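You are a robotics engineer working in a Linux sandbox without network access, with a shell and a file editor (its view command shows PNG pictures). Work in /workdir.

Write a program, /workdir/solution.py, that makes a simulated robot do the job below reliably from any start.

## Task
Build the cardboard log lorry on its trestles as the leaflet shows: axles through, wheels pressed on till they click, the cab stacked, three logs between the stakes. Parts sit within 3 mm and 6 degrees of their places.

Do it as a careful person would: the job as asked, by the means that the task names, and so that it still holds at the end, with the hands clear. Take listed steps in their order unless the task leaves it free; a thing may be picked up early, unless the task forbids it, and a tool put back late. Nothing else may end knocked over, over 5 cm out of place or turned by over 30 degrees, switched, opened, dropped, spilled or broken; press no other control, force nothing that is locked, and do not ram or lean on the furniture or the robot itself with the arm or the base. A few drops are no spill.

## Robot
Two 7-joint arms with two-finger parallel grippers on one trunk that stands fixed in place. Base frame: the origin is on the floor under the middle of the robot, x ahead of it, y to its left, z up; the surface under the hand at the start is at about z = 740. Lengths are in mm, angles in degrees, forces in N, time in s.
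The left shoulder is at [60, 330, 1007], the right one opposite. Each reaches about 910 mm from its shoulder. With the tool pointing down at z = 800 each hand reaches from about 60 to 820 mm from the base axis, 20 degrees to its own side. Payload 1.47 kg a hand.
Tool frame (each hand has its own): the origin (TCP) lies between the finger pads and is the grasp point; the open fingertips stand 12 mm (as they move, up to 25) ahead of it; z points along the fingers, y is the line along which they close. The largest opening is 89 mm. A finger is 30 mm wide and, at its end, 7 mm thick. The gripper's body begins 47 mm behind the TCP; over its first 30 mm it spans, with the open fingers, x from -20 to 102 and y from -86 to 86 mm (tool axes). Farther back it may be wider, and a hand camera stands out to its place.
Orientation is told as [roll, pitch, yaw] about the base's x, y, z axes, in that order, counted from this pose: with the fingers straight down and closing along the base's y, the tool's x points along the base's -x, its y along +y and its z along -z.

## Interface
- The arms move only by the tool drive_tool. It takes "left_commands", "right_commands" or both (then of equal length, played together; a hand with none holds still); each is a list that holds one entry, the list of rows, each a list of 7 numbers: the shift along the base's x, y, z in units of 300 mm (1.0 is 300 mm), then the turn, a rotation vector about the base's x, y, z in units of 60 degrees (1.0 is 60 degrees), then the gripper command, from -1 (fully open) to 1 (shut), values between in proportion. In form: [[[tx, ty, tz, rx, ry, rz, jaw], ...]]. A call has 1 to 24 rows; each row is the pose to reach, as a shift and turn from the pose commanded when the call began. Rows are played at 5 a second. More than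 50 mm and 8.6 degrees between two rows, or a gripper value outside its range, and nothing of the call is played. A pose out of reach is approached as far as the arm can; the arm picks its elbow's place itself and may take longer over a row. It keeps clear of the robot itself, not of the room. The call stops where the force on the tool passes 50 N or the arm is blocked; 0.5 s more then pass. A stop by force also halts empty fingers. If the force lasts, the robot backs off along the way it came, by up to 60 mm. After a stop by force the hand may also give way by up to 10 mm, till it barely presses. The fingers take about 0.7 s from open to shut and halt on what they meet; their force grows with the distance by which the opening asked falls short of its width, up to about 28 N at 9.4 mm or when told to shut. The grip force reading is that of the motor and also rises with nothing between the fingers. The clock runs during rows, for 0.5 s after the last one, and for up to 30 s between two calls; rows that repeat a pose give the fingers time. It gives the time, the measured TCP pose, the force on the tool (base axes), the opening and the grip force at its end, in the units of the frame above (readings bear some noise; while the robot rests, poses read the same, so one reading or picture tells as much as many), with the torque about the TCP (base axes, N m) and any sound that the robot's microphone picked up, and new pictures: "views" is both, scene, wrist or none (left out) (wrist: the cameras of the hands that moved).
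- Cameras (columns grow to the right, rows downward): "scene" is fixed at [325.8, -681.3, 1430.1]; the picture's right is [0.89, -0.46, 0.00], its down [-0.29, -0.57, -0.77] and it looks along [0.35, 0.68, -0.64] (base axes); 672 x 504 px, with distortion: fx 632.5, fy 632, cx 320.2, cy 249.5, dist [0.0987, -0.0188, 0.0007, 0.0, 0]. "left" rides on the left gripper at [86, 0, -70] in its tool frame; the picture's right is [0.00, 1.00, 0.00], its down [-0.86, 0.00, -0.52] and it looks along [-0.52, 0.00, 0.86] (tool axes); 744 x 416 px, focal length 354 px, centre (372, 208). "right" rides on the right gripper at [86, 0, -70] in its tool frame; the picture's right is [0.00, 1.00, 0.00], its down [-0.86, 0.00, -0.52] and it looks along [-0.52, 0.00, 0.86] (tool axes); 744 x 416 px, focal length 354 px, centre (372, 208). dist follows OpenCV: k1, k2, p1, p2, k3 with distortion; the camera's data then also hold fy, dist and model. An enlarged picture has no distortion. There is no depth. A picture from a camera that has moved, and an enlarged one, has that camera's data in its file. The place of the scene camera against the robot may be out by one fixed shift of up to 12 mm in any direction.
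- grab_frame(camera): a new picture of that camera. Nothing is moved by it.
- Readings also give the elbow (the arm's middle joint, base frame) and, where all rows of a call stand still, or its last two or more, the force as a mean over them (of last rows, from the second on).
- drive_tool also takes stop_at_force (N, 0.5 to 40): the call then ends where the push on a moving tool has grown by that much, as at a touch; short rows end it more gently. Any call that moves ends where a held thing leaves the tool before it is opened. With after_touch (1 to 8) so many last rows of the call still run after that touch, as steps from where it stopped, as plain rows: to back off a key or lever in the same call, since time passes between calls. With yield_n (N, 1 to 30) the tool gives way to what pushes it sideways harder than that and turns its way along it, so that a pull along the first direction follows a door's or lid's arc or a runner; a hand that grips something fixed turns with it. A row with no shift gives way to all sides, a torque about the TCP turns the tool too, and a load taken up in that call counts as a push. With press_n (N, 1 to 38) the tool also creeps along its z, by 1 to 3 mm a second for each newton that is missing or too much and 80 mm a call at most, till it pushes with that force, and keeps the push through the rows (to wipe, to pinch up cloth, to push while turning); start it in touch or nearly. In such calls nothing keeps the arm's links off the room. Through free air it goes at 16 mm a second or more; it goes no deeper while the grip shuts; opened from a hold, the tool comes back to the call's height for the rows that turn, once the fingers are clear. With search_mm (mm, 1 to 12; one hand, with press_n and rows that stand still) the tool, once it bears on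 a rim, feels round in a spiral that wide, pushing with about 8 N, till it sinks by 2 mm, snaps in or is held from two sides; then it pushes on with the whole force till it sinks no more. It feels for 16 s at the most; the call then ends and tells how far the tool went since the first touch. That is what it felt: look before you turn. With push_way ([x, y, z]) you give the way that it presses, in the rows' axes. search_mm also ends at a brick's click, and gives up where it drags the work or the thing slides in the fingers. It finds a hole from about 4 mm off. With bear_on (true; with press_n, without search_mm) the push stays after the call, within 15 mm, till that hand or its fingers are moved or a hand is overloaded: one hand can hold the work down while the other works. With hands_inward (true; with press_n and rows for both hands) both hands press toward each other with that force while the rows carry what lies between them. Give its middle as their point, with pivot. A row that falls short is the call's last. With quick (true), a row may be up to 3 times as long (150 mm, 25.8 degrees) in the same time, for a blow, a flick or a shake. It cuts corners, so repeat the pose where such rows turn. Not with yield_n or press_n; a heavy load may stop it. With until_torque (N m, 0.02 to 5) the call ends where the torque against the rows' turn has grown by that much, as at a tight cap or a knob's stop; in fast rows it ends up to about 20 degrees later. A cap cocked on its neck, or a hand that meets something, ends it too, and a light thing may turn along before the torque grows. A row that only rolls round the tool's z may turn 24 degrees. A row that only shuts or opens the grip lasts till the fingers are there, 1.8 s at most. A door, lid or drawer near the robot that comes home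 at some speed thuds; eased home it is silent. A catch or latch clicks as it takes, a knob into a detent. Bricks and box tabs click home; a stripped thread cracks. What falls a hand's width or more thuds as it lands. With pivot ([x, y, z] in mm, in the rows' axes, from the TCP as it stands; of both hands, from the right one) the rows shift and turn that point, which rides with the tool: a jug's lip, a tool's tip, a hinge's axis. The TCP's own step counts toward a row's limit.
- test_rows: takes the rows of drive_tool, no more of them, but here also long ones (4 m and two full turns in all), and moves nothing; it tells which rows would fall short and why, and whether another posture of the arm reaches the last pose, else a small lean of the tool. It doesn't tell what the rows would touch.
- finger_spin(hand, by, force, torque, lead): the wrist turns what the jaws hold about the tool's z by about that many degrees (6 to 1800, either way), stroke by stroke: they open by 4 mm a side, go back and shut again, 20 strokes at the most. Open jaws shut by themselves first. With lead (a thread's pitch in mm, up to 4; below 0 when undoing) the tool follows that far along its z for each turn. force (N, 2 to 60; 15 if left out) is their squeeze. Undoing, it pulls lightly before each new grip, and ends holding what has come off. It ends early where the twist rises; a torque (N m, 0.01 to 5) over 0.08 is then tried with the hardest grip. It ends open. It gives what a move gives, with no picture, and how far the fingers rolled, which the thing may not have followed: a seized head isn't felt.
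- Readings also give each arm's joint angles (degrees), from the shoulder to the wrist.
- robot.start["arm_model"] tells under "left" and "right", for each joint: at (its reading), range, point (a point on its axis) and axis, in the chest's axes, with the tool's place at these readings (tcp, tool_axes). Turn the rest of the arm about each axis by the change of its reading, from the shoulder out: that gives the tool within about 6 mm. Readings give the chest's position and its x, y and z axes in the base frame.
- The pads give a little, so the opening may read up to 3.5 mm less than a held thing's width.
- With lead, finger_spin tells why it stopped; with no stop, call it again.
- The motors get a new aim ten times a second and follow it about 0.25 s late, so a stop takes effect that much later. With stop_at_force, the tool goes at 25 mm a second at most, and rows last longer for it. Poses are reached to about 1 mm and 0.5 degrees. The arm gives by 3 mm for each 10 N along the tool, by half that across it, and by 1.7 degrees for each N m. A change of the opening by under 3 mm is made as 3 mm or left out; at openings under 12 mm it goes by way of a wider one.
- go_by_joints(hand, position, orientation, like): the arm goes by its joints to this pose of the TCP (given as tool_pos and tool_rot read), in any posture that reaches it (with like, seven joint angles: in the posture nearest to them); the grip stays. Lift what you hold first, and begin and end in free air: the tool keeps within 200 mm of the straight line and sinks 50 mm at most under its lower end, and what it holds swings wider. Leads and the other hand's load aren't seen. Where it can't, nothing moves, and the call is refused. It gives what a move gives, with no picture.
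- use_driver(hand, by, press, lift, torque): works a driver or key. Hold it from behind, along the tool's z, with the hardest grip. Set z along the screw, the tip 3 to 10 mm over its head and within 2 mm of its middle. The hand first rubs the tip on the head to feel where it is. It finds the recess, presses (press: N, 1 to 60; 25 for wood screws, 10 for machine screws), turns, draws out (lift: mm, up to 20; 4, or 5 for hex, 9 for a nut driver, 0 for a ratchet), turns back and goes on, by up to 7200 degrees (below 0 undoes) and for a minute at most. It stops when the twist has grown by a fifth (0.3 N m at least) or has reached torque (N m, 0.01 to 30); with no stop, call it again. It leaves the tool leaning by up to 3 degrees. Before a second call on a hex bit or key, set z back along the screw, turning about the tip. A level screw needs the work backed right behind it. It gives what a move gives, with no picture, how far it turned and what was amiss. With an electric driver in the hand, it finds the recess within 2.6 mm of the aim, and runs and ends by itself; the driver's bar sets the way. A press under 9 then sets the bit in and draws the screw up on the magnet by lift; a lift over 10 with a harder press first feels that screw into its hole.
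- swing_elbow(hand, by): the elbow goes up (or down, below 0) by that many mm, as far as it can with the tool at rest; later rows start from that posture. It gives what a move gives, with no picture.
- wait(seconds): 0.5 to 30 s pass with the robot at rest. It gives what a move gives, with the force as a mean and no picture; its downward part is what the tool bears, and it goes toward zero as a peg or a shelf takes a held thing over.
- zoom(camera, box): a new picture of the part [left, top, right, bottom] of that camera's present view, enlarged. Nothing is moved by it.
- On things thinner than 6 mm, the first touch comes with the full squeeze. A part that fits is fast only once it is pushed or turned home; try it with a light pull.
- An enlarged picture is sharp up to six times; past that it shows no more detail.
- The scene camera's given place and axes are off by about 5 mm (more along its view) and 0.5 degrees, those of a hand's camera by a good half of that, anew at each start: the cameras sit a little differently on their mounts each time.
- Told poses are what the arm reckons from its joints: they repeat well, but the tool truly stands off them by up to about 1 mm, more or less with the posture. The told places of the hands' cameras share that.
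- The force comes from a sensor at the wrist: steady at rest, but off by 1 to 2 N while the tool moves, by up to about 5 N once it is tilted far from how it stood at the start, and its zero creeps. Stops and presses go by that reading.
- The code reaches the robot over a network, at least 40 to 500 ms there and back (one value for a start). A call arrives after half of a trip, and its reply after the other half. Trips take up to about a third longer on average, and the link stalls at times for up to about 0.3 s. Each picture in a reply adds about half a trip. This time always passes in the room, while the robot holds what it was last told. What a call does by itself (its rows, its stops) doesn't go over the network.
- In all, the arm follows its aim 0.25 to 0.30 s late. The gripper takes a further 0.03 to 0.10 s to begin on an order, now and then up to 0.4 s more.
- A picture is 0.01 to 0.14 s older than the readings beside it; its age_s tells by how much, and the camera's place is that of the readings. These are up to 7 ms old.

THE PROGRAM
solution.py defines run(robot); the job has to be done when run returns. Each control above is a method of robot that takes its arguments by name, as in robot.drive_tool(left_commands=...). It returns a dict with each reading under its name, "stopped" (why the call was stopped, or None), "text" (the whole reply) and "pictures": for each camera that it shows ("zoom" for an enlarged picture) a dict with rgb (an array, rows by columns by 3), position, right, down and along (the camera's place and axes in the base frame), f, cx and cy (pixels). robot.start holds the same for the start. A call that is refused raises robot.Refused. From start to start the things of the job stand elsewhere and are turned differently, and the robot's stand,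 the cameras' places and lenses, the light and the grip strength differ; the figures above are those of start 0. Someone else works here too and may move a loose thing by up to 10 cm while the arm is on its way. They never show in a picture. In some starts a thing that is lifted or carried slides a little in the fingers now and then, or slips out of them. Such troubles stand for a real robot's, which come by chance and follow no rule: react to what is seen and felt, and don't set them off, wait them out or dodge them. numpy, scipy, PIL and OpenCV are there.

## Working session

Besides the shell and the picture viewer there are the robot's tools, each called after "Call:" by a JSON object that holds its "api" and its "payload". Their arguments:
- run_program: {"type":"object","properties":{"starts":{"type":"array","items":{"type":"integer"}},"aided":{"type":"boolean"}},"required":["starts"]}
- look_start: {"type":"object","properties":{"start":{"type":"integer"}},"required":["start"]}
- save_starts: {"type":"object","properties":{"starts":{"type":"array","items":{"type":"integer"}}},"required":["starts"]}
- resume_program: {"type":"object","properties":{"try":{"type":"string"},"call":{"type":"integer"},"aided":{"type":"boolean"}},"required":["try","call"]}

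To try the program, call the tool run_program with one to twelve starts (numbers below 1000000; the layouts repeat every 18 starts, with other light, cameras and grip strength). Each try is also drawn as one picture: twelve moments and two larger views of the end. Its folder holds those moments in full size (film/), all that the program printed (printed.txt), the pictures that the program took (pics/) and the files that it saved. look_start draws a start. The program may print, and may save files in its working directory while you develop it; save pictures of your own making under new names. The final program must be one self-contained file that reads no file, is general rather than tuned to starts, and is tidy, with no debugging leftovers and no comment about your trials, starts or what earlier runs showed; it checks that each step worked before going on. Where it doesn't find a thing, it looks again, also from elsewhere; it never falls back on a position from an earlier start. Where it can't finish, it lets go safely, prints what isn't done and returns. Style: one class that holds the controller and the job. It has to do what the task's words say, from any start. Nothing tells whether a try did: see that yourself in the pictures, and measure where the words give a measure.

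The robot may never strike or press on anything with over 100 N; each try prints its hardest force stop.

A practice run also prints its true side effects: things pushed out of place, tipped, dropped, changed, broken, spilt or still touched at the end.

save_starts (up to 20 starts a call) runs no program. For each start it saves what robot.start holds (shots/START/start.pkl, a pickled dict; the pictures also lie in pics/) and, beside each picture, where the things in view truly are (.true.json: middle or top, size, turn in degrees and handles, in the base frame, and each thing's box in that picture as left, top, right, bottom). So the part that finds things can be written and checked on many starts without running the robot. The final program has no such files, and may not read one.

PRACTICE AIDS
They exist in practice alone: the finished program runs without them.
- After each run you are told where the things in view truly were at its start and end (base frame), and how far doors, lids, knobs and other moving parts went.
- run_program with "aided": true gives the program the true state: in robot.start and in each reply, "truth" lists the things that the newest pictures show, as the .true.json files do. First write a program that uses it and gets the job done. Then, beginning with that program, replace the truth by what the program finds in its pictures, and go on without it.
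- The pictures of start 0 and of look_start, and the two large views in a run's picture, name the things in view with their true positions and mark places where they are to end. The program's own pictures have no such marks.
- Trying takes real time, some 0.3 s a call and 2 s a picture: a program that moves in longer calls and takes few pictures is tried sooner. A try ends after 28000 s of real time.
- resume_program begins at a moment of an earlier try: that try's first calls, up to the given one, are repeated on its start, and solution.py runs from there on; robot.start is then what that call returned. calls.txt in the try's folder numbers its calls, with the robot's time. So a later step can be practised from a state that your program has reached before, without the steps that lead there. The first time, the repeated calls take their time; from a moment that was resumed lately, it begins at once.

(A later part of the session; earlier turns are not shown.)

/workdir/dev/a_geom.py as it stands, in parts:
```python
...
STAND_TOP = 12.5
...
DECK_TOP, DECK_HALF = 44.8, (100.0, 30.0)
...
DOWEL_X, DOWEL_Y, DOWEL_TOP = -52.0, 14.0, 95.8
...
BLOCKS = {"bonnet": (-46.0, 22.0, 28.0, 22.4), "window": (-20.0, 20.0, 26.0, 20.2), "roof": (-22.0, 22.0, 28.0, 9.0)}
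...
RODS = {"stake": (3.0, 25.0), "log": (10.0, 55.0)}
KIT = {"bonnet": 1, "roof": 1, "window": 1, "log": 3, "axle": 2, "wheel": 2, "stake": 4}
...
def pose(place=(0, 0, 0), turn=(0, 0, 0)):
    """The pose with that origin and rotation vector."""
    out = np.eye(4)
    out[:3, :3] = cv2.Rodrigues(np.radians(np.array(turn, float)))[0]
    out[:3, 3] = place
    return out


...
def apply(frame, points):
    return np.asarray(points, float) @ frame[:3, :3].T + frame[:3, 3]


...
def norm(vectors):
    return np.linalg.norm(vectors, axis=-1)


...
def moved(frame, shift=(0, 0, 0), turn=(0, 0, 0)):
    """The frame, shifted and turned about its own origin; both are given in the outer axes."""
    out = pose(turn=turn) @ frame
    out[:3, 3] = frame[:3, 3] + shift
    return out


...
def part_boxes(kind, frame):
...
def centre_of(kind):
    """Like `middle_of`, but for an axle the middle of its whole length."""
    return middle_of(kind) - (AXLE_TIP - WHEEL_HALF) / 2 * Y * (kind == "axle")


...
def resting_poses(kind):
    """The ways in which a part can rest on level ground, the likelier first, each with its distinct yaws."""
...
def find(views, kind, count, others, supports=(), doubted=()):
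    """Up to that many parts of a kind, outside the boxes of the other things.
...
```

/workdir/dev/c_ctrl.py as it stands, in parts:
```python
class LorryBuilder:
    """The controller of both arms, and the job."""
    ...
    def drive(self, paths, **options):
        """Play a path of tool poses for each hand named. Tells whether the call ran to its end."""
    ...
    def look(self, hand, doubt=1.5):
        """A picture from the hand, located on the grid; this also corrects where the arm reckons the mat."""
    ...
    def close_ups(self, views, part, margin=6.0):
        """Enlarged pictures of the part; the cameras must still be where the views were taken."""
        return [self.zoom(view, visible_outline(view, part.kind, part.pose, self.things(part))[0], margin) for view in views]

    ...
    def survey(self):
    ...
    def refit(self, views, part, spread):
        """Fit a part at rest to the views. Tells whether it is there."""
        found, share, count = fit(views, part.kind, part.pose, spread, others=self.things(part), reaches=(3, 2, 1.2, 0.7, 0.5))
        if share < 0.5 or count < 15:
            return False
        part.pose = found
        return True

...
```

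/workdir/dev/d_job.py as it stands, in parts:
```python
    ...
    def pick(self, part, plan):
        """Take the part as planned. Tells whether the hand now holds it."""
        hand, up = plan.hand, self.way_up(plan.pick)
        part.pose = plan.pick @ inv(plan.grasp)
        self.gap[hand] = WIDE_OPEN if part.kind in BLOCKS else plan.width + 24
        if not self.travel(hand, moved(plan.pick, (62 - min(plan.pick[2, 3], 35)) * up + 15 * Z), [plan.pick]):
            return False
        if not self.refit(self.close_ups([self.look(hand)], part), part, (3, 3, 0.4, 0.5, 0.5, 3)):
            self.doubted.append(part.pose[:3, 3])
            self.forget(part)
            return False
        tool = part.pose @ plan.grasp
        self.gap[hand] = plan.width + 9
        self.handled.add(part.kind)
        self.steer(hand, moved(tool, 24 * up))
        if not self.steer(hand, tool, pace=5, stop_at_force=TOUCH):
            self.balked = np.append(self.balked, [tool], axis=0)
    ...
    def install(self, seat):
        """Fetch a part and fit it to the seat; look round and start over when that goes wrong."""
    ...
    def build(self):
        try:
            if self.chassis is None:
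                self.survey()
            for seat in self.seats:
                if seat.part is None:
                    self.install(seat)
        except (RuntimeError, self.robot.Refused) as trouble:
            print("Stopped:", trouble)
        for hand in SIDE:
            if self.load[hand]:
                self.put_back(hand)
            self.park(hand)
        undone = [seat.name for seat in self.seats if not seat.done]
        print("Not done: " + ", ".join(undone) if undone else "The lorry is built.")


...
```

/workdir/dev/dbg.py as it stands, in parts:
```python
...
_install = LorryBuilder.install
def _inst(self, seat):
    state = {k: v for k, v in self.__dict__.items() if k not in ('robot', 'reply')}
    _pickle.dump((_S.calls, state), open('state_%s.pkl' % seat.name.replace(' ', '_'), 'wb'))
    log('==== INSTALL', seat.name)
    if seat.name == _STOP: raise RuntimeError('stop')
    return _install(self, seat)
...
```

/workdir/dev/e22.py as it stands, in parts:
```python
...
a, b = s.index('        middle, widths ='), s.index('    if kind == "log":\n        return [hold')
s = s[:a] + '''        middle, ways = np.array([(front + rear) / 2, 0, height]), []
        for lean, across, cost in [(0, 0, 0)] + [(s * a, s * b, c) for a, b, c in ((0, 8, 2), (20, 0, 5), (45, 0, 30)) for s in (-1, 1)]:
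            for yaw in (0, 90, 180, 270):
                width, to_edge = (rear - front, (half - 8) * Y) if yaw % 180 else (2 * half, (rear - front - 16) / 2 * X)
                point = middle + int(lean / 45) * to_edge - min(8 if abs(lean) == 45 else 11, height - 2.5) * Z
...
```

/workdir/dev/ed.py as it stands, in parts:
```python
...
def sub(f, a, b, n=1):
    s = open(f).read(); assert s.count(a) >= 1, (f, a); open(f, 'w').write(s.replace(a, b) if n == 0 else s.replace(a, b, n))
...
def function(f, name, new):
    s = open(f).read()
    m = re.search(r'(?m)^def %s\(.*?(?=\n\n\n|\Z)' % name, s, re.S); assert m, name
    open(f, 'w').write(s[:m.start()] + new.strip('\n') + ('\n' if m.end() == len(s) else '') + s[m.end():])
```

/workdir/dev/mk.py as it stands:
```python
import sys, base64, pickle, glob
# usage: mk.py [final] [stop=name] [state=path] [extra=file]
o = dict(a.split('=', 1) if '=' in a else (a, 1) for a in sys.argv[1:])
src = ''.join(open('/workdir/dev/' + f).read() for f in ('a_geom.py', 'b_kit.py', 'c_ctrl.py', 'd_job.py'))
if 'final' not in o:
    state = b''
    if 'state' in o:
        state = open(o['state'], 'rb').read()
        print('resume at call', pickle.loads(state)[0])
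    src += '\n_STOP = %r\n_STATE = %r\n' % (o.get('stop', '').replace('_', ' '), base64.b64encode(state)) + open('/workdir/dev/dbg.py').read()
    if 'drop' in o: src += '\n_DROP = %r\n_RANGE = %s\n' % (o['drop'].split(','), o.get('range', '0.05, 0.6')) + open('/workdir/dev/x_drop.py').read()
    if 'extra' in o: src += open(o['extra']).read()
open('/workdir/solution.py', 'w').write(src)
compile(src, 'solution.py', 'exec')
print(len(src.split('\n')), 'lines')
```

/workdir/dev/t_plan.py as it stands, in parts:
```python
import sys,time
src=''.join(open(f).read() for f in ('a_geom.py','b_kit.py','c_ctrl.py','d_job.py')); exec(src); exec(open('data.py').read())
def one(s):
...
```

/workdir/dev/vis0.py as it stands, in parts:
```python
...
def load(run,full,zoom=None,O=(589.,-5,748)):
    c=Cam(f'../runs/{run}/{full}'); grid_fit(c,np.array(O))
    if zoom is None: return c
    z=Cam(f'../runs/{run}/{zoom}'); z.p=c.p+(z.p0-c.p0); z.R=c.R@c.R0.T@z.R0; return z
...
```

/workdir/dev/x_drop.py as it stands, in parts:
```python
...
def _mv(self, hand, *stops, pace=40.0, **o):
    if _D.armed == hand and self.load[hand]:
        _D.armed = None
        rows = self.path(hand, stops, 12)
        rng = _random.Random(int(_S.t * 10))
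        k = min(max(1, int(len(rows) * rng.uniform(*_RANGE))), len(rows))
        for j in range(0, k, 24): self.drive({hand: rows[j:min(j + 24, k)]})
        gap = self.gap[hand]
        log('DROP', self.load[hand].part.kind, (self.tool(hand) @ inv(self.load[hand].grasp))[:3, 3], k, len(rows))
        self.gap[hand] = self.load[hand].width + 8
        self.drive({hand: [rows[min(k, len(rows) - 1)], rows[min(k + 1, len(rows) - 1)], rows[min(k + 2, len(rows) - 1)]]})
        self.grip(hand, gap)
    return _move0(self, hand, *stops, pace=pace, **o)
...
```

View /workdir/dev/m.jpg

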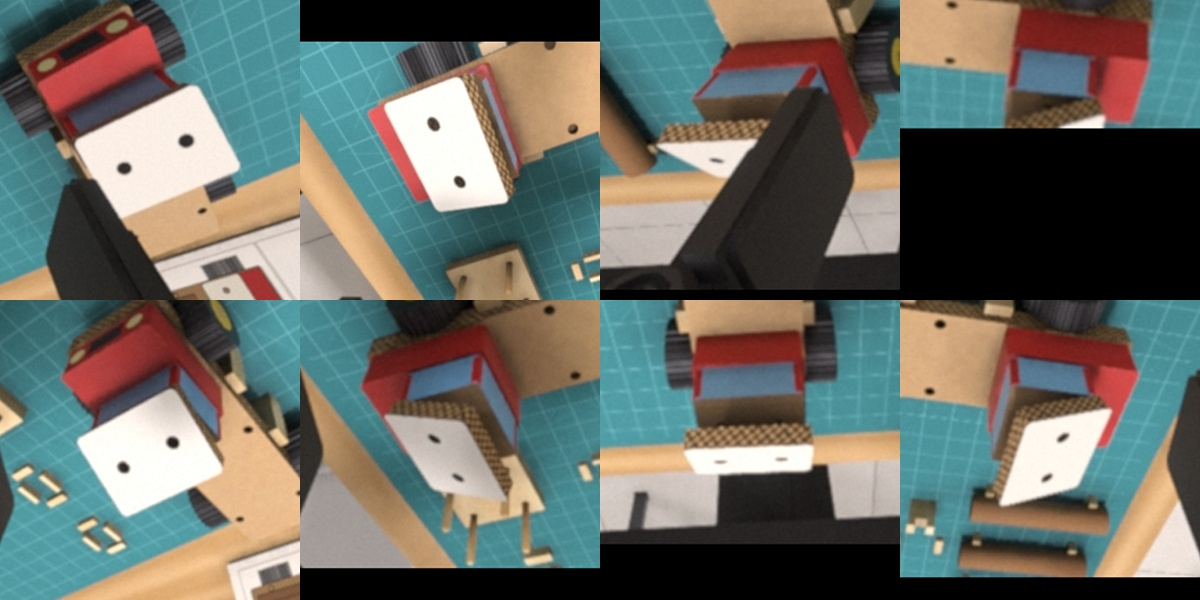

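```bash
cd /workdir/dev; nproc; cat > e23.py <<'E'
from ed import *
function('a_geom.py', 'perching_poses', '''
def perching_poses(kind):
    """Like `resting_poses`, for a part that has fallen on other things and lies on them or leans against them."""
    heights = (STAND_TOP, DECK_TOP) if kind == "stake" else (STAND_TOP, 24, 35, DECK_TOP, 56, 67, 80, 92)
    lying = [(moved(rest, height * Z), yaws) for height in heights for rest, yaws in resting_poses(kind)[:2]]
    yaws = np.arange(0, 360, 6)
    if kind in BLOCKS:
        return lying + [(pose(height * Z, 20 * axis), yaws) for height in (10, DECK_TOP + 10, DOWEL_TOP - 2) for axis in (Y, X)]
    if kind in RODS:
        radius, length = RODS[kind]
        return [(pose((radius + length * np.sin(np.radians(tilt))) * Z, tilt * X), yaws) for tilt in (18, 35)] + lying
    return lying
''')
E
cat ed.py; cp a_geom.py /tmp/a_before.py; python e23.py; grep -n -A14 "^def perching_poses" a_geom.py | head -20
cat > t_stock.py <<'E'
import pickle, sys, glob, time
from multiprocessing import Pool
exec(open(sys.argv[1]).read()); exec(open('b_kit.py').read())
def one(f):
    vs, miss, new, chassis, parts, holders, world = pickle.load(open(f, 'rb'))
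    for v in vs: v.rgb = v.rgb.astype(np.float32)
    things = [s for p in [chassis] + parts if p.state != 'held' for s in part_boxes(p.kind, p.pose)]
    out = []
    for kind in miss:
        t = time.process_time()
        n = KIT[kind] - sum(p.kind == kind for p in parts)
        got = find(vs, kind, n, things, things + holders)
        tr = [t_[1] for t_ in new if t_[0] == kind]
        errs = [min([norm(apply(g, centre_of(kind)) - p) for p in tr], default=999) for g in got]
        out.append((f[8:], kind, len(tr), [round(float(e)) for e in errs], round(time.process_time() - t)))
    return out
if __name__ == '__main__':
    cv2.setNumThreads(1)
    fs = sorted(sum((glob.glob('../runs/' + g) for g in sys.argv[3:]), []))
    res = sum(Pool().map(one, fs, 1), [])
    pickle.dump(res, open(sys.argv[2], 'wb'))
    print(len(res), 'good', sum(any(e < 9 for e in r[3]) for r in res), 'false', sum(any(e >= 9 for e in r[3]) for r in res), 'none', sum(r[2] > 0 and not r[3] for r in res), 'max t', max(r[4] for r in res))
E
export OMP_NUM_THREADS=1 OPENBLAS_NUM_THREADS=1; timeout 500 python t_stock.py a_geom.py /tmp/n.pkl '026_start11/stock09.pkl' '026_start11/stock1[012].pkl'; python -c "
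import pickle; print(*pickle.load(open('/tmp/n.pkl','rb')), sep='\n')"
```

```text
2
import re
def sub(f, a, b, n=1):
    s = open(f).read(); assert s.count(a) >= 1, (f, a); open(f, 'w').write(s.replace(a, b) if n == 0 else s.replace(a, b, n))
def method(f, name, new):
    s = open(f).read()
    m = re.search(r'    def %s\(.*?(?=\n    def |\n    @|\n    # ---|\n\ndef |\Z)' % name, s, re.S); assert m, name
    open(f, 'w').write(s[:m.start()] + new.strip('\n') + '\n' + s[m.end():])
def function(f, name, new):
    s = open(f).read()
    m = re.search(r'(?m)^def %s\(.*?(?=\n\n\n|\Z)' % name, s, re.S); assert m, name
    open(f, 'w').write(s[:m.start()] + new.strip('\n') + ('\n' if m.end() == len(s) else '') + s[m.end():])
533:def perching_poses(kind):
534-    """Like `resting_poses`, for a part that has fallen on other things and lies on them or leans against them."""
535-    heights = (STAND_TOP, DECK_TOP) if kind == "stake" else (STAND_TOP, 24, 35, DECK_TOP, 56, 67, 80, 92)
536-    lying = [(moved(rest, height * Z), yaws) for height in heights for rest, yaws in resting_poses(kind)[:2]]
537-    yaws = np.arange(0, 360, 6)
538-    if kind in BLOCKS:
539-        return lying + [(pose(height * Z, 20 * axis), yaws) for height in (10, DECK_TOP + 10, DOWEL_TOP - 2) for axis in (Y, X)]
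540-    if kind in RODS:
541-        radius, length = RODS[kind]
542-        return [(pose((radius + length * np.sin(np.radians(tilt))) * Z, tilt * X), yaws) for tilt in (18, 35)] + lying
543-    return lying
544-
545-
546-def likely_places(views, kind, height, step):
547-    """Places on and round the mat where most views show the part's colours at that height."""
4 good 4 false 0 none 0 max t 19
('026_start11/stock09.pkl', 'roof', 1, [1], 17)
('026_start11/stock10.pkl', 'roof', 1, [0], 13)
('026_start11/stock11.pkl', 'roof', 1, [3], 15)
('026_start11/stock12.pkl', 'roof', 1, [0], 19)
```

```bash
cd /workdir/dev; ls ../runs/02[46]_*/stock*.pkl | wc -l; export OMP_NUM_THREADS=1 OPENBLAS_NUM_THREADS=1; cp a_geom.py /tmp/a_after.py; (python t_stock.py /tmp/a_after.py /tmp/after.pkl '026_*/stock*.pkl' > /tmp/after.txt 2>&1; python t_stock.py /tmp/a_before.py /tmp/before.pkl '026_*/stock*.pkl' > /tmp/before.txt 2>&1) > /dev/null 2>&1 &
for r in ../runs/026_*; do echo $r; grep -n "= pick False" $r/log.txt | cut -c1-60; done
```

```text
202
../runs/026_start11
40:[  25   75.5]   = pick False cpu 0.3
995:[ 669 1234.3] = pick False cpu 0.3
1051:[ 708 1327.4] = pick False cpu 0.4
1147:[ 781 1542.9] = pick False cpu 0.4
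../runs/026_start17
37:[  23   72.7]   = pick False cpu 0.3
../runs/026_start3
../runs/026_start7
725:[ 487  940.0] = pick False cpu 0.3
795:[ 536 1067.0] = pick False cpu 0.3
846:[ 573 1130.7] = pick False cpu 0.4
864:[ 586 1188.6] = pick False cpu 0.3
1050:[ 719 1492.9] = pick False cpu 0.4
```

```bash
cd /workdir/dev; p(){ sed -n "$2,$3p" ../runs/$1/log.txt | cut -c1-190; echo; }; p 026_start11 28 40; p 026_start17 28 37; p 026_start11 984 995; p 026_start11 1040 1051; p 026_start11 1138 1147;  p 026_start7 716 725; p 026_start7 786 795; p 026_start7 838 846; p 026_start7 856 864; p 026_start7 1042 1050
```

```text
[  22   43.1]   find axle 7.6s [([20.1, 241.2, 21.5], -0.0, 0.2), ([95.1, 241.2, 21.6], -0.0, 0.2)]
[  22   43.1]   find wheel 2.2s [([20.1, -158.9, 21.2], -0.6, 0.5), ([95.1, -158.9, 21.6], -0.8, 0.4)]
[  22   43.1]   find stake 3.3s [([-96.1, -168.9, 25.1], 0.0, 90.2), ([-95.9, -124.9, 24.9], 0.0, 90.2), ([-52.0, -124.9, 25.1], -0.0, 90.4), ([-51.9, -169.3, 25.1], 0.0, 89.1)]
[  22   43.1] = survey None cpu 60.9
[  22   43.1] ==== INSTALL front axle
[  22   43.1] plan_aside bonnet[ 107.4 -226.    -0.2]
[  22   43.1] = plan_aside plan(right 0.6 w68 room 13.6 pick y128 l0 put y90 l0) cpu 0.3
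[  22   43.1] set_aside bonnet[ 107.4 -226.    -0.2] plan(right 0.6 w68 room 13.6 pick y128 l0 put y90 l0)
[  22   43.1]   pick bonnet[ 107.4 -226.    -0.2] plan(right 0.6 w68 room 13.6 pick y128 l0 put y90 l0)
[  23   75.5]     >R4 [  97.23 -233.45   77.58] y128 l1 err [-0.6  -0.4   0.58] F [-0.2 -0.1 -0.3] w 88.8 g 0.1 j 28 33 -23 52   
[  25   75.5]     fit#1 bonnet at [ 108.08 -226.83   -0.21] d [ 0.68 -0.87 -0.01] r [0.02 0.01 0.51] q 0.01 n 1
[  25   75.5]     forget bonnet[ 107.4 -226.    -0.2]
[  25   75.5]   = pick False cpu 0.3

[  20   40.9] = survey None cpu 61.9
[  20   40.9] ==== INSTALL front axle
[  20   40.9] plan_aside bonnet[  62.  -209.1   -0.2]
[  20   40.9] = plan_aside plan(right 0.4 w56 room 12.6 pick y85 l1 put y90 l0) cpu 0.3
[  20   40.9] set_aside bonnet[  62.  -209.1   -0.2] plan(right 0.4 w56 room 12.6 pick y85 l1 put y90 l0)
[  20   40.9]   pick bonnet[  62.  -209.1   -0.2] plan(right 0.4 w56 room 12.6 pick y85 l1 put y90 l0)
[  21   72.7]     >R4 [  60.44 -221.74   76.37] y85 l1 err [ 0.06 -1.04 -0.63] F [ 0.4  0.  -0.4] w 88.9 g 0.1 j 25 34 -23 90   
[  23   72.7]     fit#1 bonnet at [  60.59 -209.35   -0.27] d [-1.41 -0.23 -0.02] r [-0.06  0.    0.2 ] q 0.04 n 6
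[  23   72.7]     forget bonnet[  62.  -209.1   -0.2]
[  23   72.7]   = pick False cpu 0.3

[ 661 1196.0]     >R10 [ 44.62  43.84 185.44] y-110 l0 err [-0.48  0.24  0.44] F [-0.4  0.4 -1. ] w 88.8 g 0.0 j 56 40 -32 -46   
[ 663 1199.3]     >R11 [106.3  -53.98 184.87] y175 l0 err [-0.94 -0.03 -0.13] F [-0.5  0.4 -1. ] w 88.8 g 0.1 j 52 45 -45 15   
[ 665 1202.5]     >R10 [  27.81 -138.95  185.45] y100 l0 err [-1.3   0.28  0.45] F [-0.7  0.4 -1. ] w 88.8 g 0.1 j 77 34 -70 78   
[ 666 1202.5]   = look_round list4 cpu 1.4
[ 666 1202.5]   TRUE ['stake'] [('stake', [-14.0, -54.0, 25.0], 0.0, 0), ('stake', [6.0, -93.0, 25.0], -113.0, 0)]
[ 666 1202.5]   find stake 52.6s [([-10.3, 30.5, 20.1], -0.0, 92.5)]
[ 666 1202.5] = search None cpu 54.0
[ 666 1202.5] pick stake[-105.5 -137.6   10.8] plan(right 19.2 w6 room 1.3 pick y93 l31 put y-120 l60)
[ 667 1234.3]   >R5 [-115.8  -153.92   79.37] y92 l31 err [-0.92 -0.29 -0.09] F [-0.4  0.8 -1. ] w 30.4 g 0.0 j 128 10 -109 45   
[ 669 1234.3]   fit#113 stake at [-105.03 -138.05   10.79] d [ 0.46 -0.48 -0.01] r [-0.01 -0.   -0.22] q 0.35 n 26
[ 669 1234.3]   forget stake[-105.5 -137.6   10.8]
[ 669 1234.3] = pick False cpu 0.3

[ 703 1295.1]   fit#117 chassis at [24.62 -0.06 -0.04] d [ 0.16 -0.13 -0.04] r [ 0.16 -0.11 -0.  ] q 0.85 n 259
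[ 705 1295.1]   fit#118 stake at [ 28.15 -23.84  59.28] d [-0.3   0.18  1.57] r [0.16 0.52 0.  ] q 0.68 n 67
[ 705 1295.1]   offset stake [-0.29  1.57 -0.19] 1.61 mm 0.5 deg
[ 705 1295.1] = check True cpu 0.6
[ 705 1295.1] ==== INSTALL stake 4
[ 705 1295.1] plan_aside stake[-10.3  30.5  20.1]
[ 705 1295.1] = plan_aside plan(left 477.8 w6 room -8.5 pick y89 l57 put y177 l31) cpu 17.4
[ 705 1295.1] pick stake[-10.3  30.5  20.1] plan(left 416.1 w6 room -8.0 pick y89 l43 put y130 l45)
[ 706 1327.4]   >L20 [-12.91  56.81  87.34] y89 l42 err [-0.65  0.96  0.17] F [-0.7   0.59 -2.2 ] w 29.6 g 0.0 j 20 20 0 -125   
[ 708 1327.4]   fit#119 stake at [-11.11  29.27  20.08] d [-0.77 -1.27  0.  ] r [0.02 0.04 0.09] q 0.17 n 6
[ 708 1327.4]   forget stake[-10.3  30.5  20.1]
[ 708 1327.4] = pick False cpu 0.4

[ 776 1535.7]   fit#125 stake at [39.19 31.92 43.14] d [-0.1  -0.64 -0.03] r [ 0.   -0.01 -0.43] q 0.80 n 45
[ 777 1537.7]   >L1 [54.53 64.77 82.66] y170 l46 err [ 0.5  -0.53  0.19] F [-1.01  0.6  -1.2 ] w 14.8 g 0.0 j 14 50 -3 -14   
[ 778 1539.3]   >L5 [52.84 49.57 64.46] y170 l46 err [-0.57 -0.96 -0.14] F [-1.11  0.5  -1.2 ] w 14.8 g 0.2 j 15 52 -2 -13 4.0  
[ 779 1540.4]   >L1 [54.04 50.27 64.86] y170 l46 err [ 0.63 -0.26  0.26] F [-1.   0.4 -0.8] w 0.0 g 22.8 j 14 52 -2 -13   
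[ 779 1540.4]   lose left
[ 779 1540.4]     let_go left loose
[ 780 1541.4]       >L1 [53.94 50.27 64.76] y170 l46 err [ 0.53 -0.26  0.16] F [-1.1  0.3 -1.1] w 14.0 g 0.0 j 14 52 -2 -13   
[ 780 1541.4]     forget stake[40.4 32.6 43.5]
[ 781 1542.9]     >L4 [ 53.16  50.85 110.26] y170 l46 err [-0.26  0.32  0.66] F [-1.2  0.1 -1.2] w 14.0 g 0.0 j 14 48 -2 -10   
[ 781 1542.9] = pick False cpu 0.4

[ 482  927.0] = check True cpu 0.6
[ 482  927.0] ==== INSTALL stake 1
[ 482  927.0] park right
[ 483  932.3]   >R8 [ -90.57 -311.35  199.67] y-80 l0 err [-0.57 -1.35 -0.33] F [-0.4  0.2  0.2] w 46.4 g 0.2 j 122 29 -120 -114   
[ 484  932.3]   gbj None [-10.8, -15.6, 18.7, 132.1, 5.6, 62.3, -95.5] [448.9, -265.5, 968.7]
[ 484  936.4] pick stake[ -52.  -124.9   25. ] plan(right 0.1 w6 room 12.4 pick y-60 l0 put y-50 l0)
[ 485  940.0]   >R6 [ -52.11 -126.48  101.76] y-60 l0 err [ 0.08 -1.48 -1.15] F [-0.4  0.3  0.3] w 29.5 g 0.1 j 2 15 29 -83   
[ 487  940.0]   fit#58 stake at [ -51.12 -123.71   25.05] d [0.89 1.22 0.01] r [-0.06  0.16  0.  ] q 0.31 n 23
[ 487  940.0]   forget stake[ -52.  -124.9   25. ]
[ 487  940.0] = pick False cpu 0.3

[ 533 1034.8]     locate right True [ 1.43 -0.33  0.41] [0.03 0.04 0.23]
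[ 533 1034.8]   = look_round list4 cpu 1.4
[ 533 1034.8]   TRUE ['stake'] [('stake', [-49.0, -70.0, 25.0], -145.0, 0)]
[ 533 1034.8]   find stake 57.4s [([-33.9, 219.9, 16.9], 144.0, 33.4)]
[ 533 1034.8] = search None cpu 58.8
[ 533 1034.8] pick stake[ -52.  -169.    25.2] plan(right 0.1 w6 room 19.5 pick y100 l0 put y110 l0)
[ 534 1067.0]   >R3 [ -52.35 -169.    102.99] y100 l0 err [-0.31 -0.2  -0.08] F [-0.6  0.1  0.6] w 29.5 g 0.0 j 19 10 7 108   
[ 536 1067.0]   fit#64 stake at [ -51.42 -167.79   25.22] d [0.54 1.24 0.02] r [-0.03  0.19 -0.05] q 0.27 n 20
[ 536 1067.0]   forget stake[ -52.  -169.    25.2]
[ 536 1067.0] = pick False cpu 0.3

[ 570 1124.0]   fit#69 stake at [28.21 23.77 59.13] d [-0.03  0.37  1.45] r [0.42 0.21 0.  ] q 0.85 n 105
[ 570 1124.0]   offset stake [-0.03  1.45 -0.38] 1.49 mm 0.5 deg
[ 570 1124.0] = check True cpu 0.6
[ 570 1124.0] ==== INSTALL stake 2
[ 570 1124.0] pick stake[ -96.  -169.    25.1] plan(right 0.1 w6 room 23.3 pick y80 l0 put y90 l0)
[ 571 1130.7]   >R8 [ -95.43 -169.58  103.12] y80 l0 err [ 0.46 -0.6   0.13] F [-0.2  0.1  0.1] w 29.9 g 0.1 j 31 3 -3 128   
[ 573 1130.7]   fit#70 stake at [ -97.6  -170.12   25.09] d [-1.61 -1.14 -0.02] r [-0.07 -0.24  0.01] q 0.25 n 19
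[ 573 1130.7]   forget stake[ -96.  -169.    25.1]
[ 573 1130.7] = pick False cpu 0.4

[ 583 1156.1]   = look_round list4 cpu 1.3
[ 583 1156.1]   TRUE ['stake'] [('stake', [-51.0, -169.0, 25.0], -92.0, 2), ('stake', [-97.0, -170.0, 25.0], -102.0, 5)]
[ 583 1156.1]   find stake 48.7s [([-97.4, -169.8, 25.1], -0.1, 92.7)]
[ 583 1156.1] = search None cpu 50.0
[ 583 1156.1] pick stake[ -50.8 -124.2   25.2] plan(right 0.9 w6 room 22.1 pick y120 l5 put y120 l0)
[ 584 1188.6]   >R5 [ -46.39 -121.37  103.08] y120 l5 err [0.11 0.26 0.24] F [-0.3  0.3  0.3] w 29.5 g 0.0 j 46 18 -17 86   
[ 586 1188.6]   fit#71 stake at [ -52.24 -124.44   25.15] d [-1.43 -0.23 -0.01] r [ 0.33 -0.55  0.01] q 0.41 n 31
[ 586 1188.6]   forget stake[ -50.8 -124.2   25.2]
[ 586 1188.6] = pick False cpu 0.3

[ 714 1479.0] ==== INSTALL stake 4
[ 714 1479.0] pick stake[-33.9 219.9  16.9] plan(left 4.8 w6 room 1.1 pick y-126 l57 put y-110 l0)
[ 714 1479.0]   park right
[ 715 1487.9]     >R22 [ -90.77 -310.21  200.28] y-80 l0 err [-0.77 -0.21  0.28] F [-0.2  0.8  0.3] w 14.0 g 0.0 j 47 -16 -35 -82   
[ 716 1487.9]     gbj None [16.3, -14.4, -6.1, 131.7, -2.1, 62.7, -88.6] [448.7, -264.6, 968.7]
[ 717 1492.9]   >L11 [-51.03 195.31  79.26] y-126 l57 err [ 0.52 -0.41  0.63] F [1.4 1.6 1.3] w 30.2 g 0.1 j 40 15 -5 146   
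[ 719 1492.9]   fit#92 stake at [-32.88 219.03  16.9 ] d [ 1.05 -0.92 -0.  ] r [0.01 0.01 0.97] q 0.07 n 4
[ 719 1492.9]   forget stake[-33.9 219.9  16.9]
[ 719 1492.9] = pick False cpu 0.4
```

```bash
cd /workdir/dev; python - <<'E'
import cv2, numpy as np
ims=[cv2.resize(cv2.imread(f'../runs/026_start7/f{n:03d}_stake.jpg'),None,fx=.85,fy=.85) for n in (58,64,70,71)]
cv2.imwrite('m.jpg', np.vstack([np.hstack(ims[:2]),np.hstack(ims[2:])]))
E
sed -n 726,790p ../runs/026_start7/log.txt | grep -v '>' | cut -c1-200
```

```text
[ 487  940.0] search stake [ -52.01 -124.94   25.04]
[ 487  940.0]   look_round right [ -52.01 -124.94]
[ 487  940.0]     park left
[ 497  962.7]   = look_round list4 cpu 1.3
[ 497  962.7]   TRUE ['stake'] [('stake', [-52.0, -124.0, 25.0], -85.0, 5)]
[ 497  962.7]   find stake 1.3s [([-50.8, -124.2, 25.2], -0.1, 87.6)]
[ 497  962.7] pick stake[ -95.9 -125.    25.1] plan(right 0.1 w6 room 20.1 pick y110 l0 put y110 l0)
[ 500  967.8]   fit#59 stake at [ -96.33 -124.88   25.09] d [-0.41  0.09  0.03] r [-0.08  0.04  0.  ] q 0.75 n 56
[ 504  976.1] = pick True cpu 0.3
[ 504  976.1] insert right stake 1
[ 505  980.2]   DROP stake [-52.05 -72.24 141.67] 15 31
[ 508  986.1] = insert False cpu 0.3
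[ 508  986.1] give_up right stake 1
[ 508  986.1]   let_go right fitted
[ 510  989.3]   check right stake 1
[ 512  989.3]     fit#60 chassis at [24.6  -0.32  0.12] d [-0.13 -0.24  0.12] r [ 0.08 -0.07  0.41] q 0.96 n 183
[ 513  989.3]     fit#61 stake at [28.59 25.39 83.29] d [0.27 1.25 0.14] r [ 0.12 -0.02  0.  ] q 0.05 n 4
[ 513  989.3]     look_round right [28.42 23.42 57.96]
[ 513  989.3]       park left
[ 514  992.7]       park left
[ 518 1001.8]       park left
[ 523 1013.0]     = look_round list3 cpu 1.1
[ 523 1013.0]     fit#62 chassis at [24.71 -0.21 -0.08] d [ 0.11  0.11 -0.08] r [ 0.13 -0.05 -0.11] q 0.88 n 480
[ 523 1013.0]     fit#63 stake at [29.24 22.53 58.14] d [ 0.64 -0.94  0.36] r [0.33 0.08 0.  ] q 0.16 n 29
[ 523 1013.0]   forget stake[28.6 23.5 57.8]
[ 523 1013.0] = give_up False cpu 1.7
[ 523 1013.0] search stake [-33.51 -50.27  71.94]
[ 523 1013.0]   look_round right [-33.51 -50.27]
[ 523 1013.0]     park left
[ 527 1023.2]     locate right True [ 0.9   1.38 -0.21] [-0.    0.   -0.23]
[ 533 1034.8]     locate right True [ 1.43 -0.33  0.41] [0.03 0.04 0.23]
[ 533 1034.8]   = look_round list4 cpu 1.4
[ 533 1034.8]   TRUE ['stake'] [('stake', [-49.0, -70.0, 25.0], -145.0, 0)]
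[ 533 1034.8]   find stake 57.4s [([-33.9, 219.9, 16.9], 144.0, 33.4)]
[ 533 1034.8] = search None cpu 58.8
```

View /workdir/dev/m.jpg

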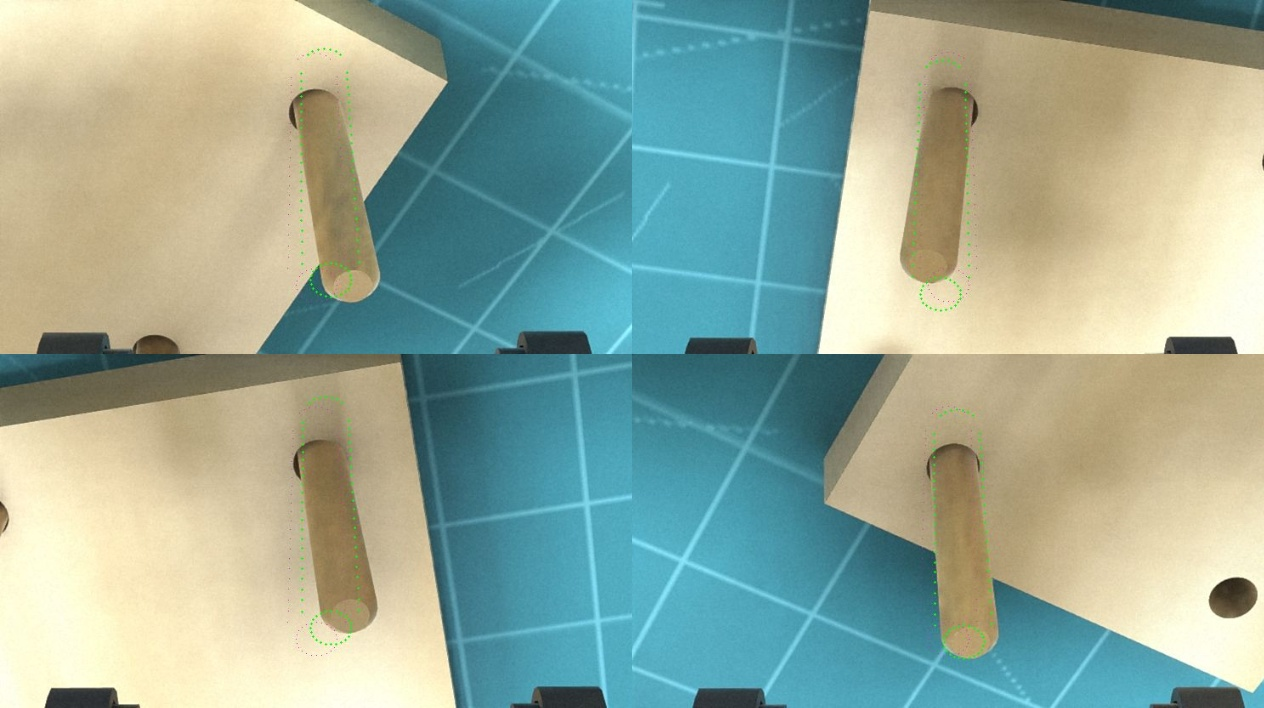

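```bash
cd /workdir/dev; cat > e24.py <<'E'
from ed import *
sub('d_job.py', '''        if not self.refit(self.close_ups([self.look(hand)], part), part, (3, 3, 0.4, 0.5, 0.5, 3)):
''', '''        views = self.close_ups([self.look(hand)], part)
        if not any(self.refit(views, part, (3, 3, 0.4, tilt, tilt, 3)) for tilt in (0.5, 4)):
''')
sub('x_drop.py', '''        for j in range(0, k, 24): self.drive({hand: rows[j:min(j + 24, k)]})
''', '''        for j in range(0, k, 24):
            if not self.drive({hand: rows[j:min(j + 24, k)]}): return False
''')
E
python e24.py; cat /tmp/after.txt /tmp/before.txt; cat ev.sh; cat dr.py | head -30
```

```text
#!/bin/bash
# ev.sh RUN: the unusual events of a run
for d in /workdir/runs/$1*; do echo "== $(basename $d)"; grep -a "INSTALL\|= press_wheel False\|= check False\|look_round [lr]\|= insert False\|= slide_in False\|= sits_firm False\|take_off\|give_up [lr]\|REFUSED\|= pick False\|search [a-z]* \[\|thud\|put_back\|set_aside [bw]\|Traceback\|blocked\|passed\|= lay_down False" $d/log.txt | sed 's/^\[ *\([0-9]*\) *[0-9.]*\]/\1/; s/ cpu [0-9.]*//; s/  */ /g; s/>.*\(heard: [a-z]*\).*/\1/; s/>.*\(stopped.*\)/\1/; s/==== INSTALL/#/' | cut -c1-60 | awk '/#/{h=$0; next} {if(h!="") {printf "\n%s: ", h; h=""}; printf "%s | ", $0}' | cut -c1-${W:-700}; echo; done
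import sys, re, glob
for d in sorted(glob.glob('/workdir/runs/%s*' % sys.argv[1])):
    print('==', d.split('/')[-1])
    blocks = re.split(r'==== INSTALL ', open(d + '/log.txt', errors='ignore').read())[1:]
    for b in blocks:
        name = b.split('\n')[0]; kind = [k for k in 'axle wheel bonnet window roof stake log'.split() if k in name][0]
        calls = re.findall(r'\[ *(\d+) +[\d.]+\]', b)
        after = b.split('DROP')[-1]
        tr = re.search(r"TRUE.*?\('%s', (\[.*?\]), (\S+), (\w+)\)" % kind, after)
        fl = re.search(r'FAILED (.*)', b)
        n = [b.count(k) for k in (' look_round l', ' look_round r', '= pick False', '= insert False', 'passed', 'blocked')]
        if 'DROP' not in b and not fl and sum(n) == 0: continue
        print(' ', name, (calls[0] + '-' + calls[-1]) if calls else '', 'at', (tr.group(1).replace('.0', '') + ' y' + tr.group(2) + ' t' + tr.group(3)) if tr else '?',
              'rounds %d pickF %d insF %d' % (n[0] + n[1], n[2], n[3]), 'HARD' * (n[4] + n[5] > 0), 'FAILED ' + fl.group(1)[:22] if fl else 'ok')cat: /tmp/before.txt: No such file or directory
```

```bash
cd /workdir/dev; cat > e25.py <<'E'
from ed import *
sub('d_job.py', '''        try:
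            if self.chassis is None:
                self.survey()
            for seat in self.seats:
                if seat.part is None:
                    self.install(seat)
''', '''        """Do the leaflet's steps in their order, clear the hands away, and say how far that got."""
        try:
            self.survey()
            for seat in self.seats:
                self.install(seat)
''')
sub('dbg.py', '''def _inst(self, seat):
''', '''_survey = LorryBuilder.survey
LorryBuilder.survey = lambda self: _survey(self) if self.chassis is None else None
def _inst(self, seat):
    if seat.part is not None: return
''')
E
python e25.py; python mk.py final; awk 'length > 120 {print FILENAME": "FNR": "length}' a_geom.py b_kit.py c_ctrl.py d_job.py | wc -l; awk 'length > 120 {print FILENAME":"FNR": "$0}' a_geom.py b_kit.py c_ctrl.py d_job.py; python -m pyflakes ../solution.py 2>&1 | head; python - <<'E'
import re, collections
s = open('/workdir/solution.py').read()
names = set(re.findall(r'def (\w+)', s)) | set(re.findall(r'\b([A-Z][A-Z_]{2,})\b', s))
print([n for n in names if len(re.findall(r'\b%s\b' % n, s)) < 2])
E
```

```text
1679 lines
30
a_geom.py:31: PECKS = [(0, 0)] + [(1.2, turn) for turn in (0, 180, 90, 270)] + [(2.1, turn) for turn in (45, 225, 135, 315, 0, 180, 90, 270)]
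a_geom.py:158:     return [box(tool, (-half - margin, s * (gap + inner - margin / 2), z0), (half + margin, s * (gap + outer + margin), z1 + margin))
a_geom.py:306:             rows += [edges] + [ring(np.array([0, s * DOWEL_Y, z]), Z, 3.3, MAIN_COLOUR[kind], 20, HOLE) for s in (-1, 1)]
a_geom.py:420:     best = (peak * np.sqrt(abs(strength)) * np.exp(-(steps / reach[:, None]) ** 2)).argmax(axis=1).clip(1, len(steps) - 2)
a_geom.py:454:             pull = np.column_stack([normals, -(normals * (pixels - view.centre)).sum(axis=1) / view.f]) @ view.pose[:3, :3].T
a_geom.py:455:             turning, squeeze = np.radians(np.cross(points - part[:3, 3], pull)), (pull @ jaw) * ((middle - points) @ jaw)
a_geom.py:487:     guesses = [moved(turned[k // len(shifts)], shifts[k % len(shifts)]) for k in peaks[np.argsort(-support.flat[peaks])][:12]]
a_geom.py:539:         return lying + [(pose(height * Z, 20 * axis), yaws) for height in (10, DECK_TOP + 10, DOWEL_TOP - 2) for axis in (Y, X)]
a_geom.py:603:     ways = [(*rest, ()) for rest in resting_poses(kind)] + [(*rest, supports) for rest in perching_poses(kind) if supports]
b_kit.py:45:         return [box(ground, (-23, -13, 0), (23, 13, 6))] + [box(ground, (-11, -59, 0), (11, -48, 27))] * (kind == "axle")
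b_kit.py:73:         return tool_at(point, yaw, -lean * (X if yaw % 180 else -Y)) @ pose((-across, 0, -fingertip(width))), width, cost
b_kit.py:78:         for lean, across, cost in [(0, 0, 0)] + [(s * a, s * b, c) for a, b, c in ((0, 8, 2), (20, 0, 5), (45, 0, 30)) for s in (-1, 1)]:
b_kit.py:80:                 width, to_edge = (rear - front, (half - 8) * Y) if yaw % 180 else (2 * half, (rear - front - 16) / 2 * X)
b_kit.py:85:         return [hold((0, y, -4), 90, lean, 20, 0, cost) for y, lean, cost in ((0, 0, 0), (12, 0, 8), (42, 0, 20), (42, 45, 25))]
b_kit.py:88:                 + [hold((0, 17, -1.8), yaw, lean, 6, across, 12) for yaw, across in ((90, -15), (270, 15)) for lean in (30, 45)]
b_kit.py:90:     tyre = [hold((0, y, z), 90, lean, 2 * TYRE, 15, cost) for y, z, lean, cost in ((-9, 7.5, 45, 0), (-7.5, 8, 60, 6), (-5, 6, 45, 9))]
c_ctrl.py:226:         return [self.zoom(view, visible_outline(view, part.kind, part.pose, self.things(part))[0], margin) for view in views]
c_ctrl.py:251:             tools = [moved(ideal, k * inward, np.cross(inward, Z) * max(k, 0) / 8) for k in (0, 15, -20, 30, -40, 45, 60, 90, -80)]
c_ctrl.py:337:         found, share, count = fit(views, part.kind, part.pose, spread, others=self.things(part), reaches=(3, 2, 1.2, 0.7, 0.5))
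c_ctrl.py:344:         """Follow the chassis, which can slide across its trestles, with all that sits on it. Tells whether it was seen."""
c_ctrl.py:383:                      - norm((tool - near)[:3, 3]) / 1500 - abs(self.wrist(hand, tool)[0] - self.wrist(hand, near)[0]) / 400)
c_ctrl.py:397:         found, share, count = fit_held(self.close_ups(views, part, 12), part.kind, part.pose, tool, self.things(), squash)
d_job.py:73:         room = np.minimum(distances(spots, self.things(part) + self.holders), distances(spots, self.work_zones(part)) + 12)
d_job.py:276:         """Look whether the load has come down with the tool to that pose, sitting in the fingers as it was last seen."""
d_job.py:284:         """Steer the load up to the mouth, `depth` before the tool's last pose, and slide it in as far as it goes lightly.
d_job.py:286:         Tells whether it got in by `lead` at least; within that stretch, a part that meets a rim is tried a little aside.
d_job.py:297:             aim = moved(tool, np.mean(lags[-3:], axis=0) + np.maximum(aside, (-9, -9, -1)))     # a tyre just clears the mat
d_job.py:298:             going = self.move(hand, moved(aim, start * way), moved(aim, max(depth - lead, 0) * way), pace=1.5, stop_at_force=FIRM)
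d_job.py:351:         eased = {each: moved(start[each], inward[each] * (inward[each] @ (self.tool(each) - start[each])[:3, 3])) for each in SIDE}
d_job.py:352:         self.drive({each: [moved(eased[each], share * (self.aimed(each) - eased[each])[:3, 3]) for share in np.linspace(1, 0, 7)]
python3.13: No module named pyflakes
['run', '__init__', 'BORDER_CONSTANT', 'INTER_LINEAR', 'BORDER_REPLICATE', 'INTER_NEAREST', 'SHADE']
```

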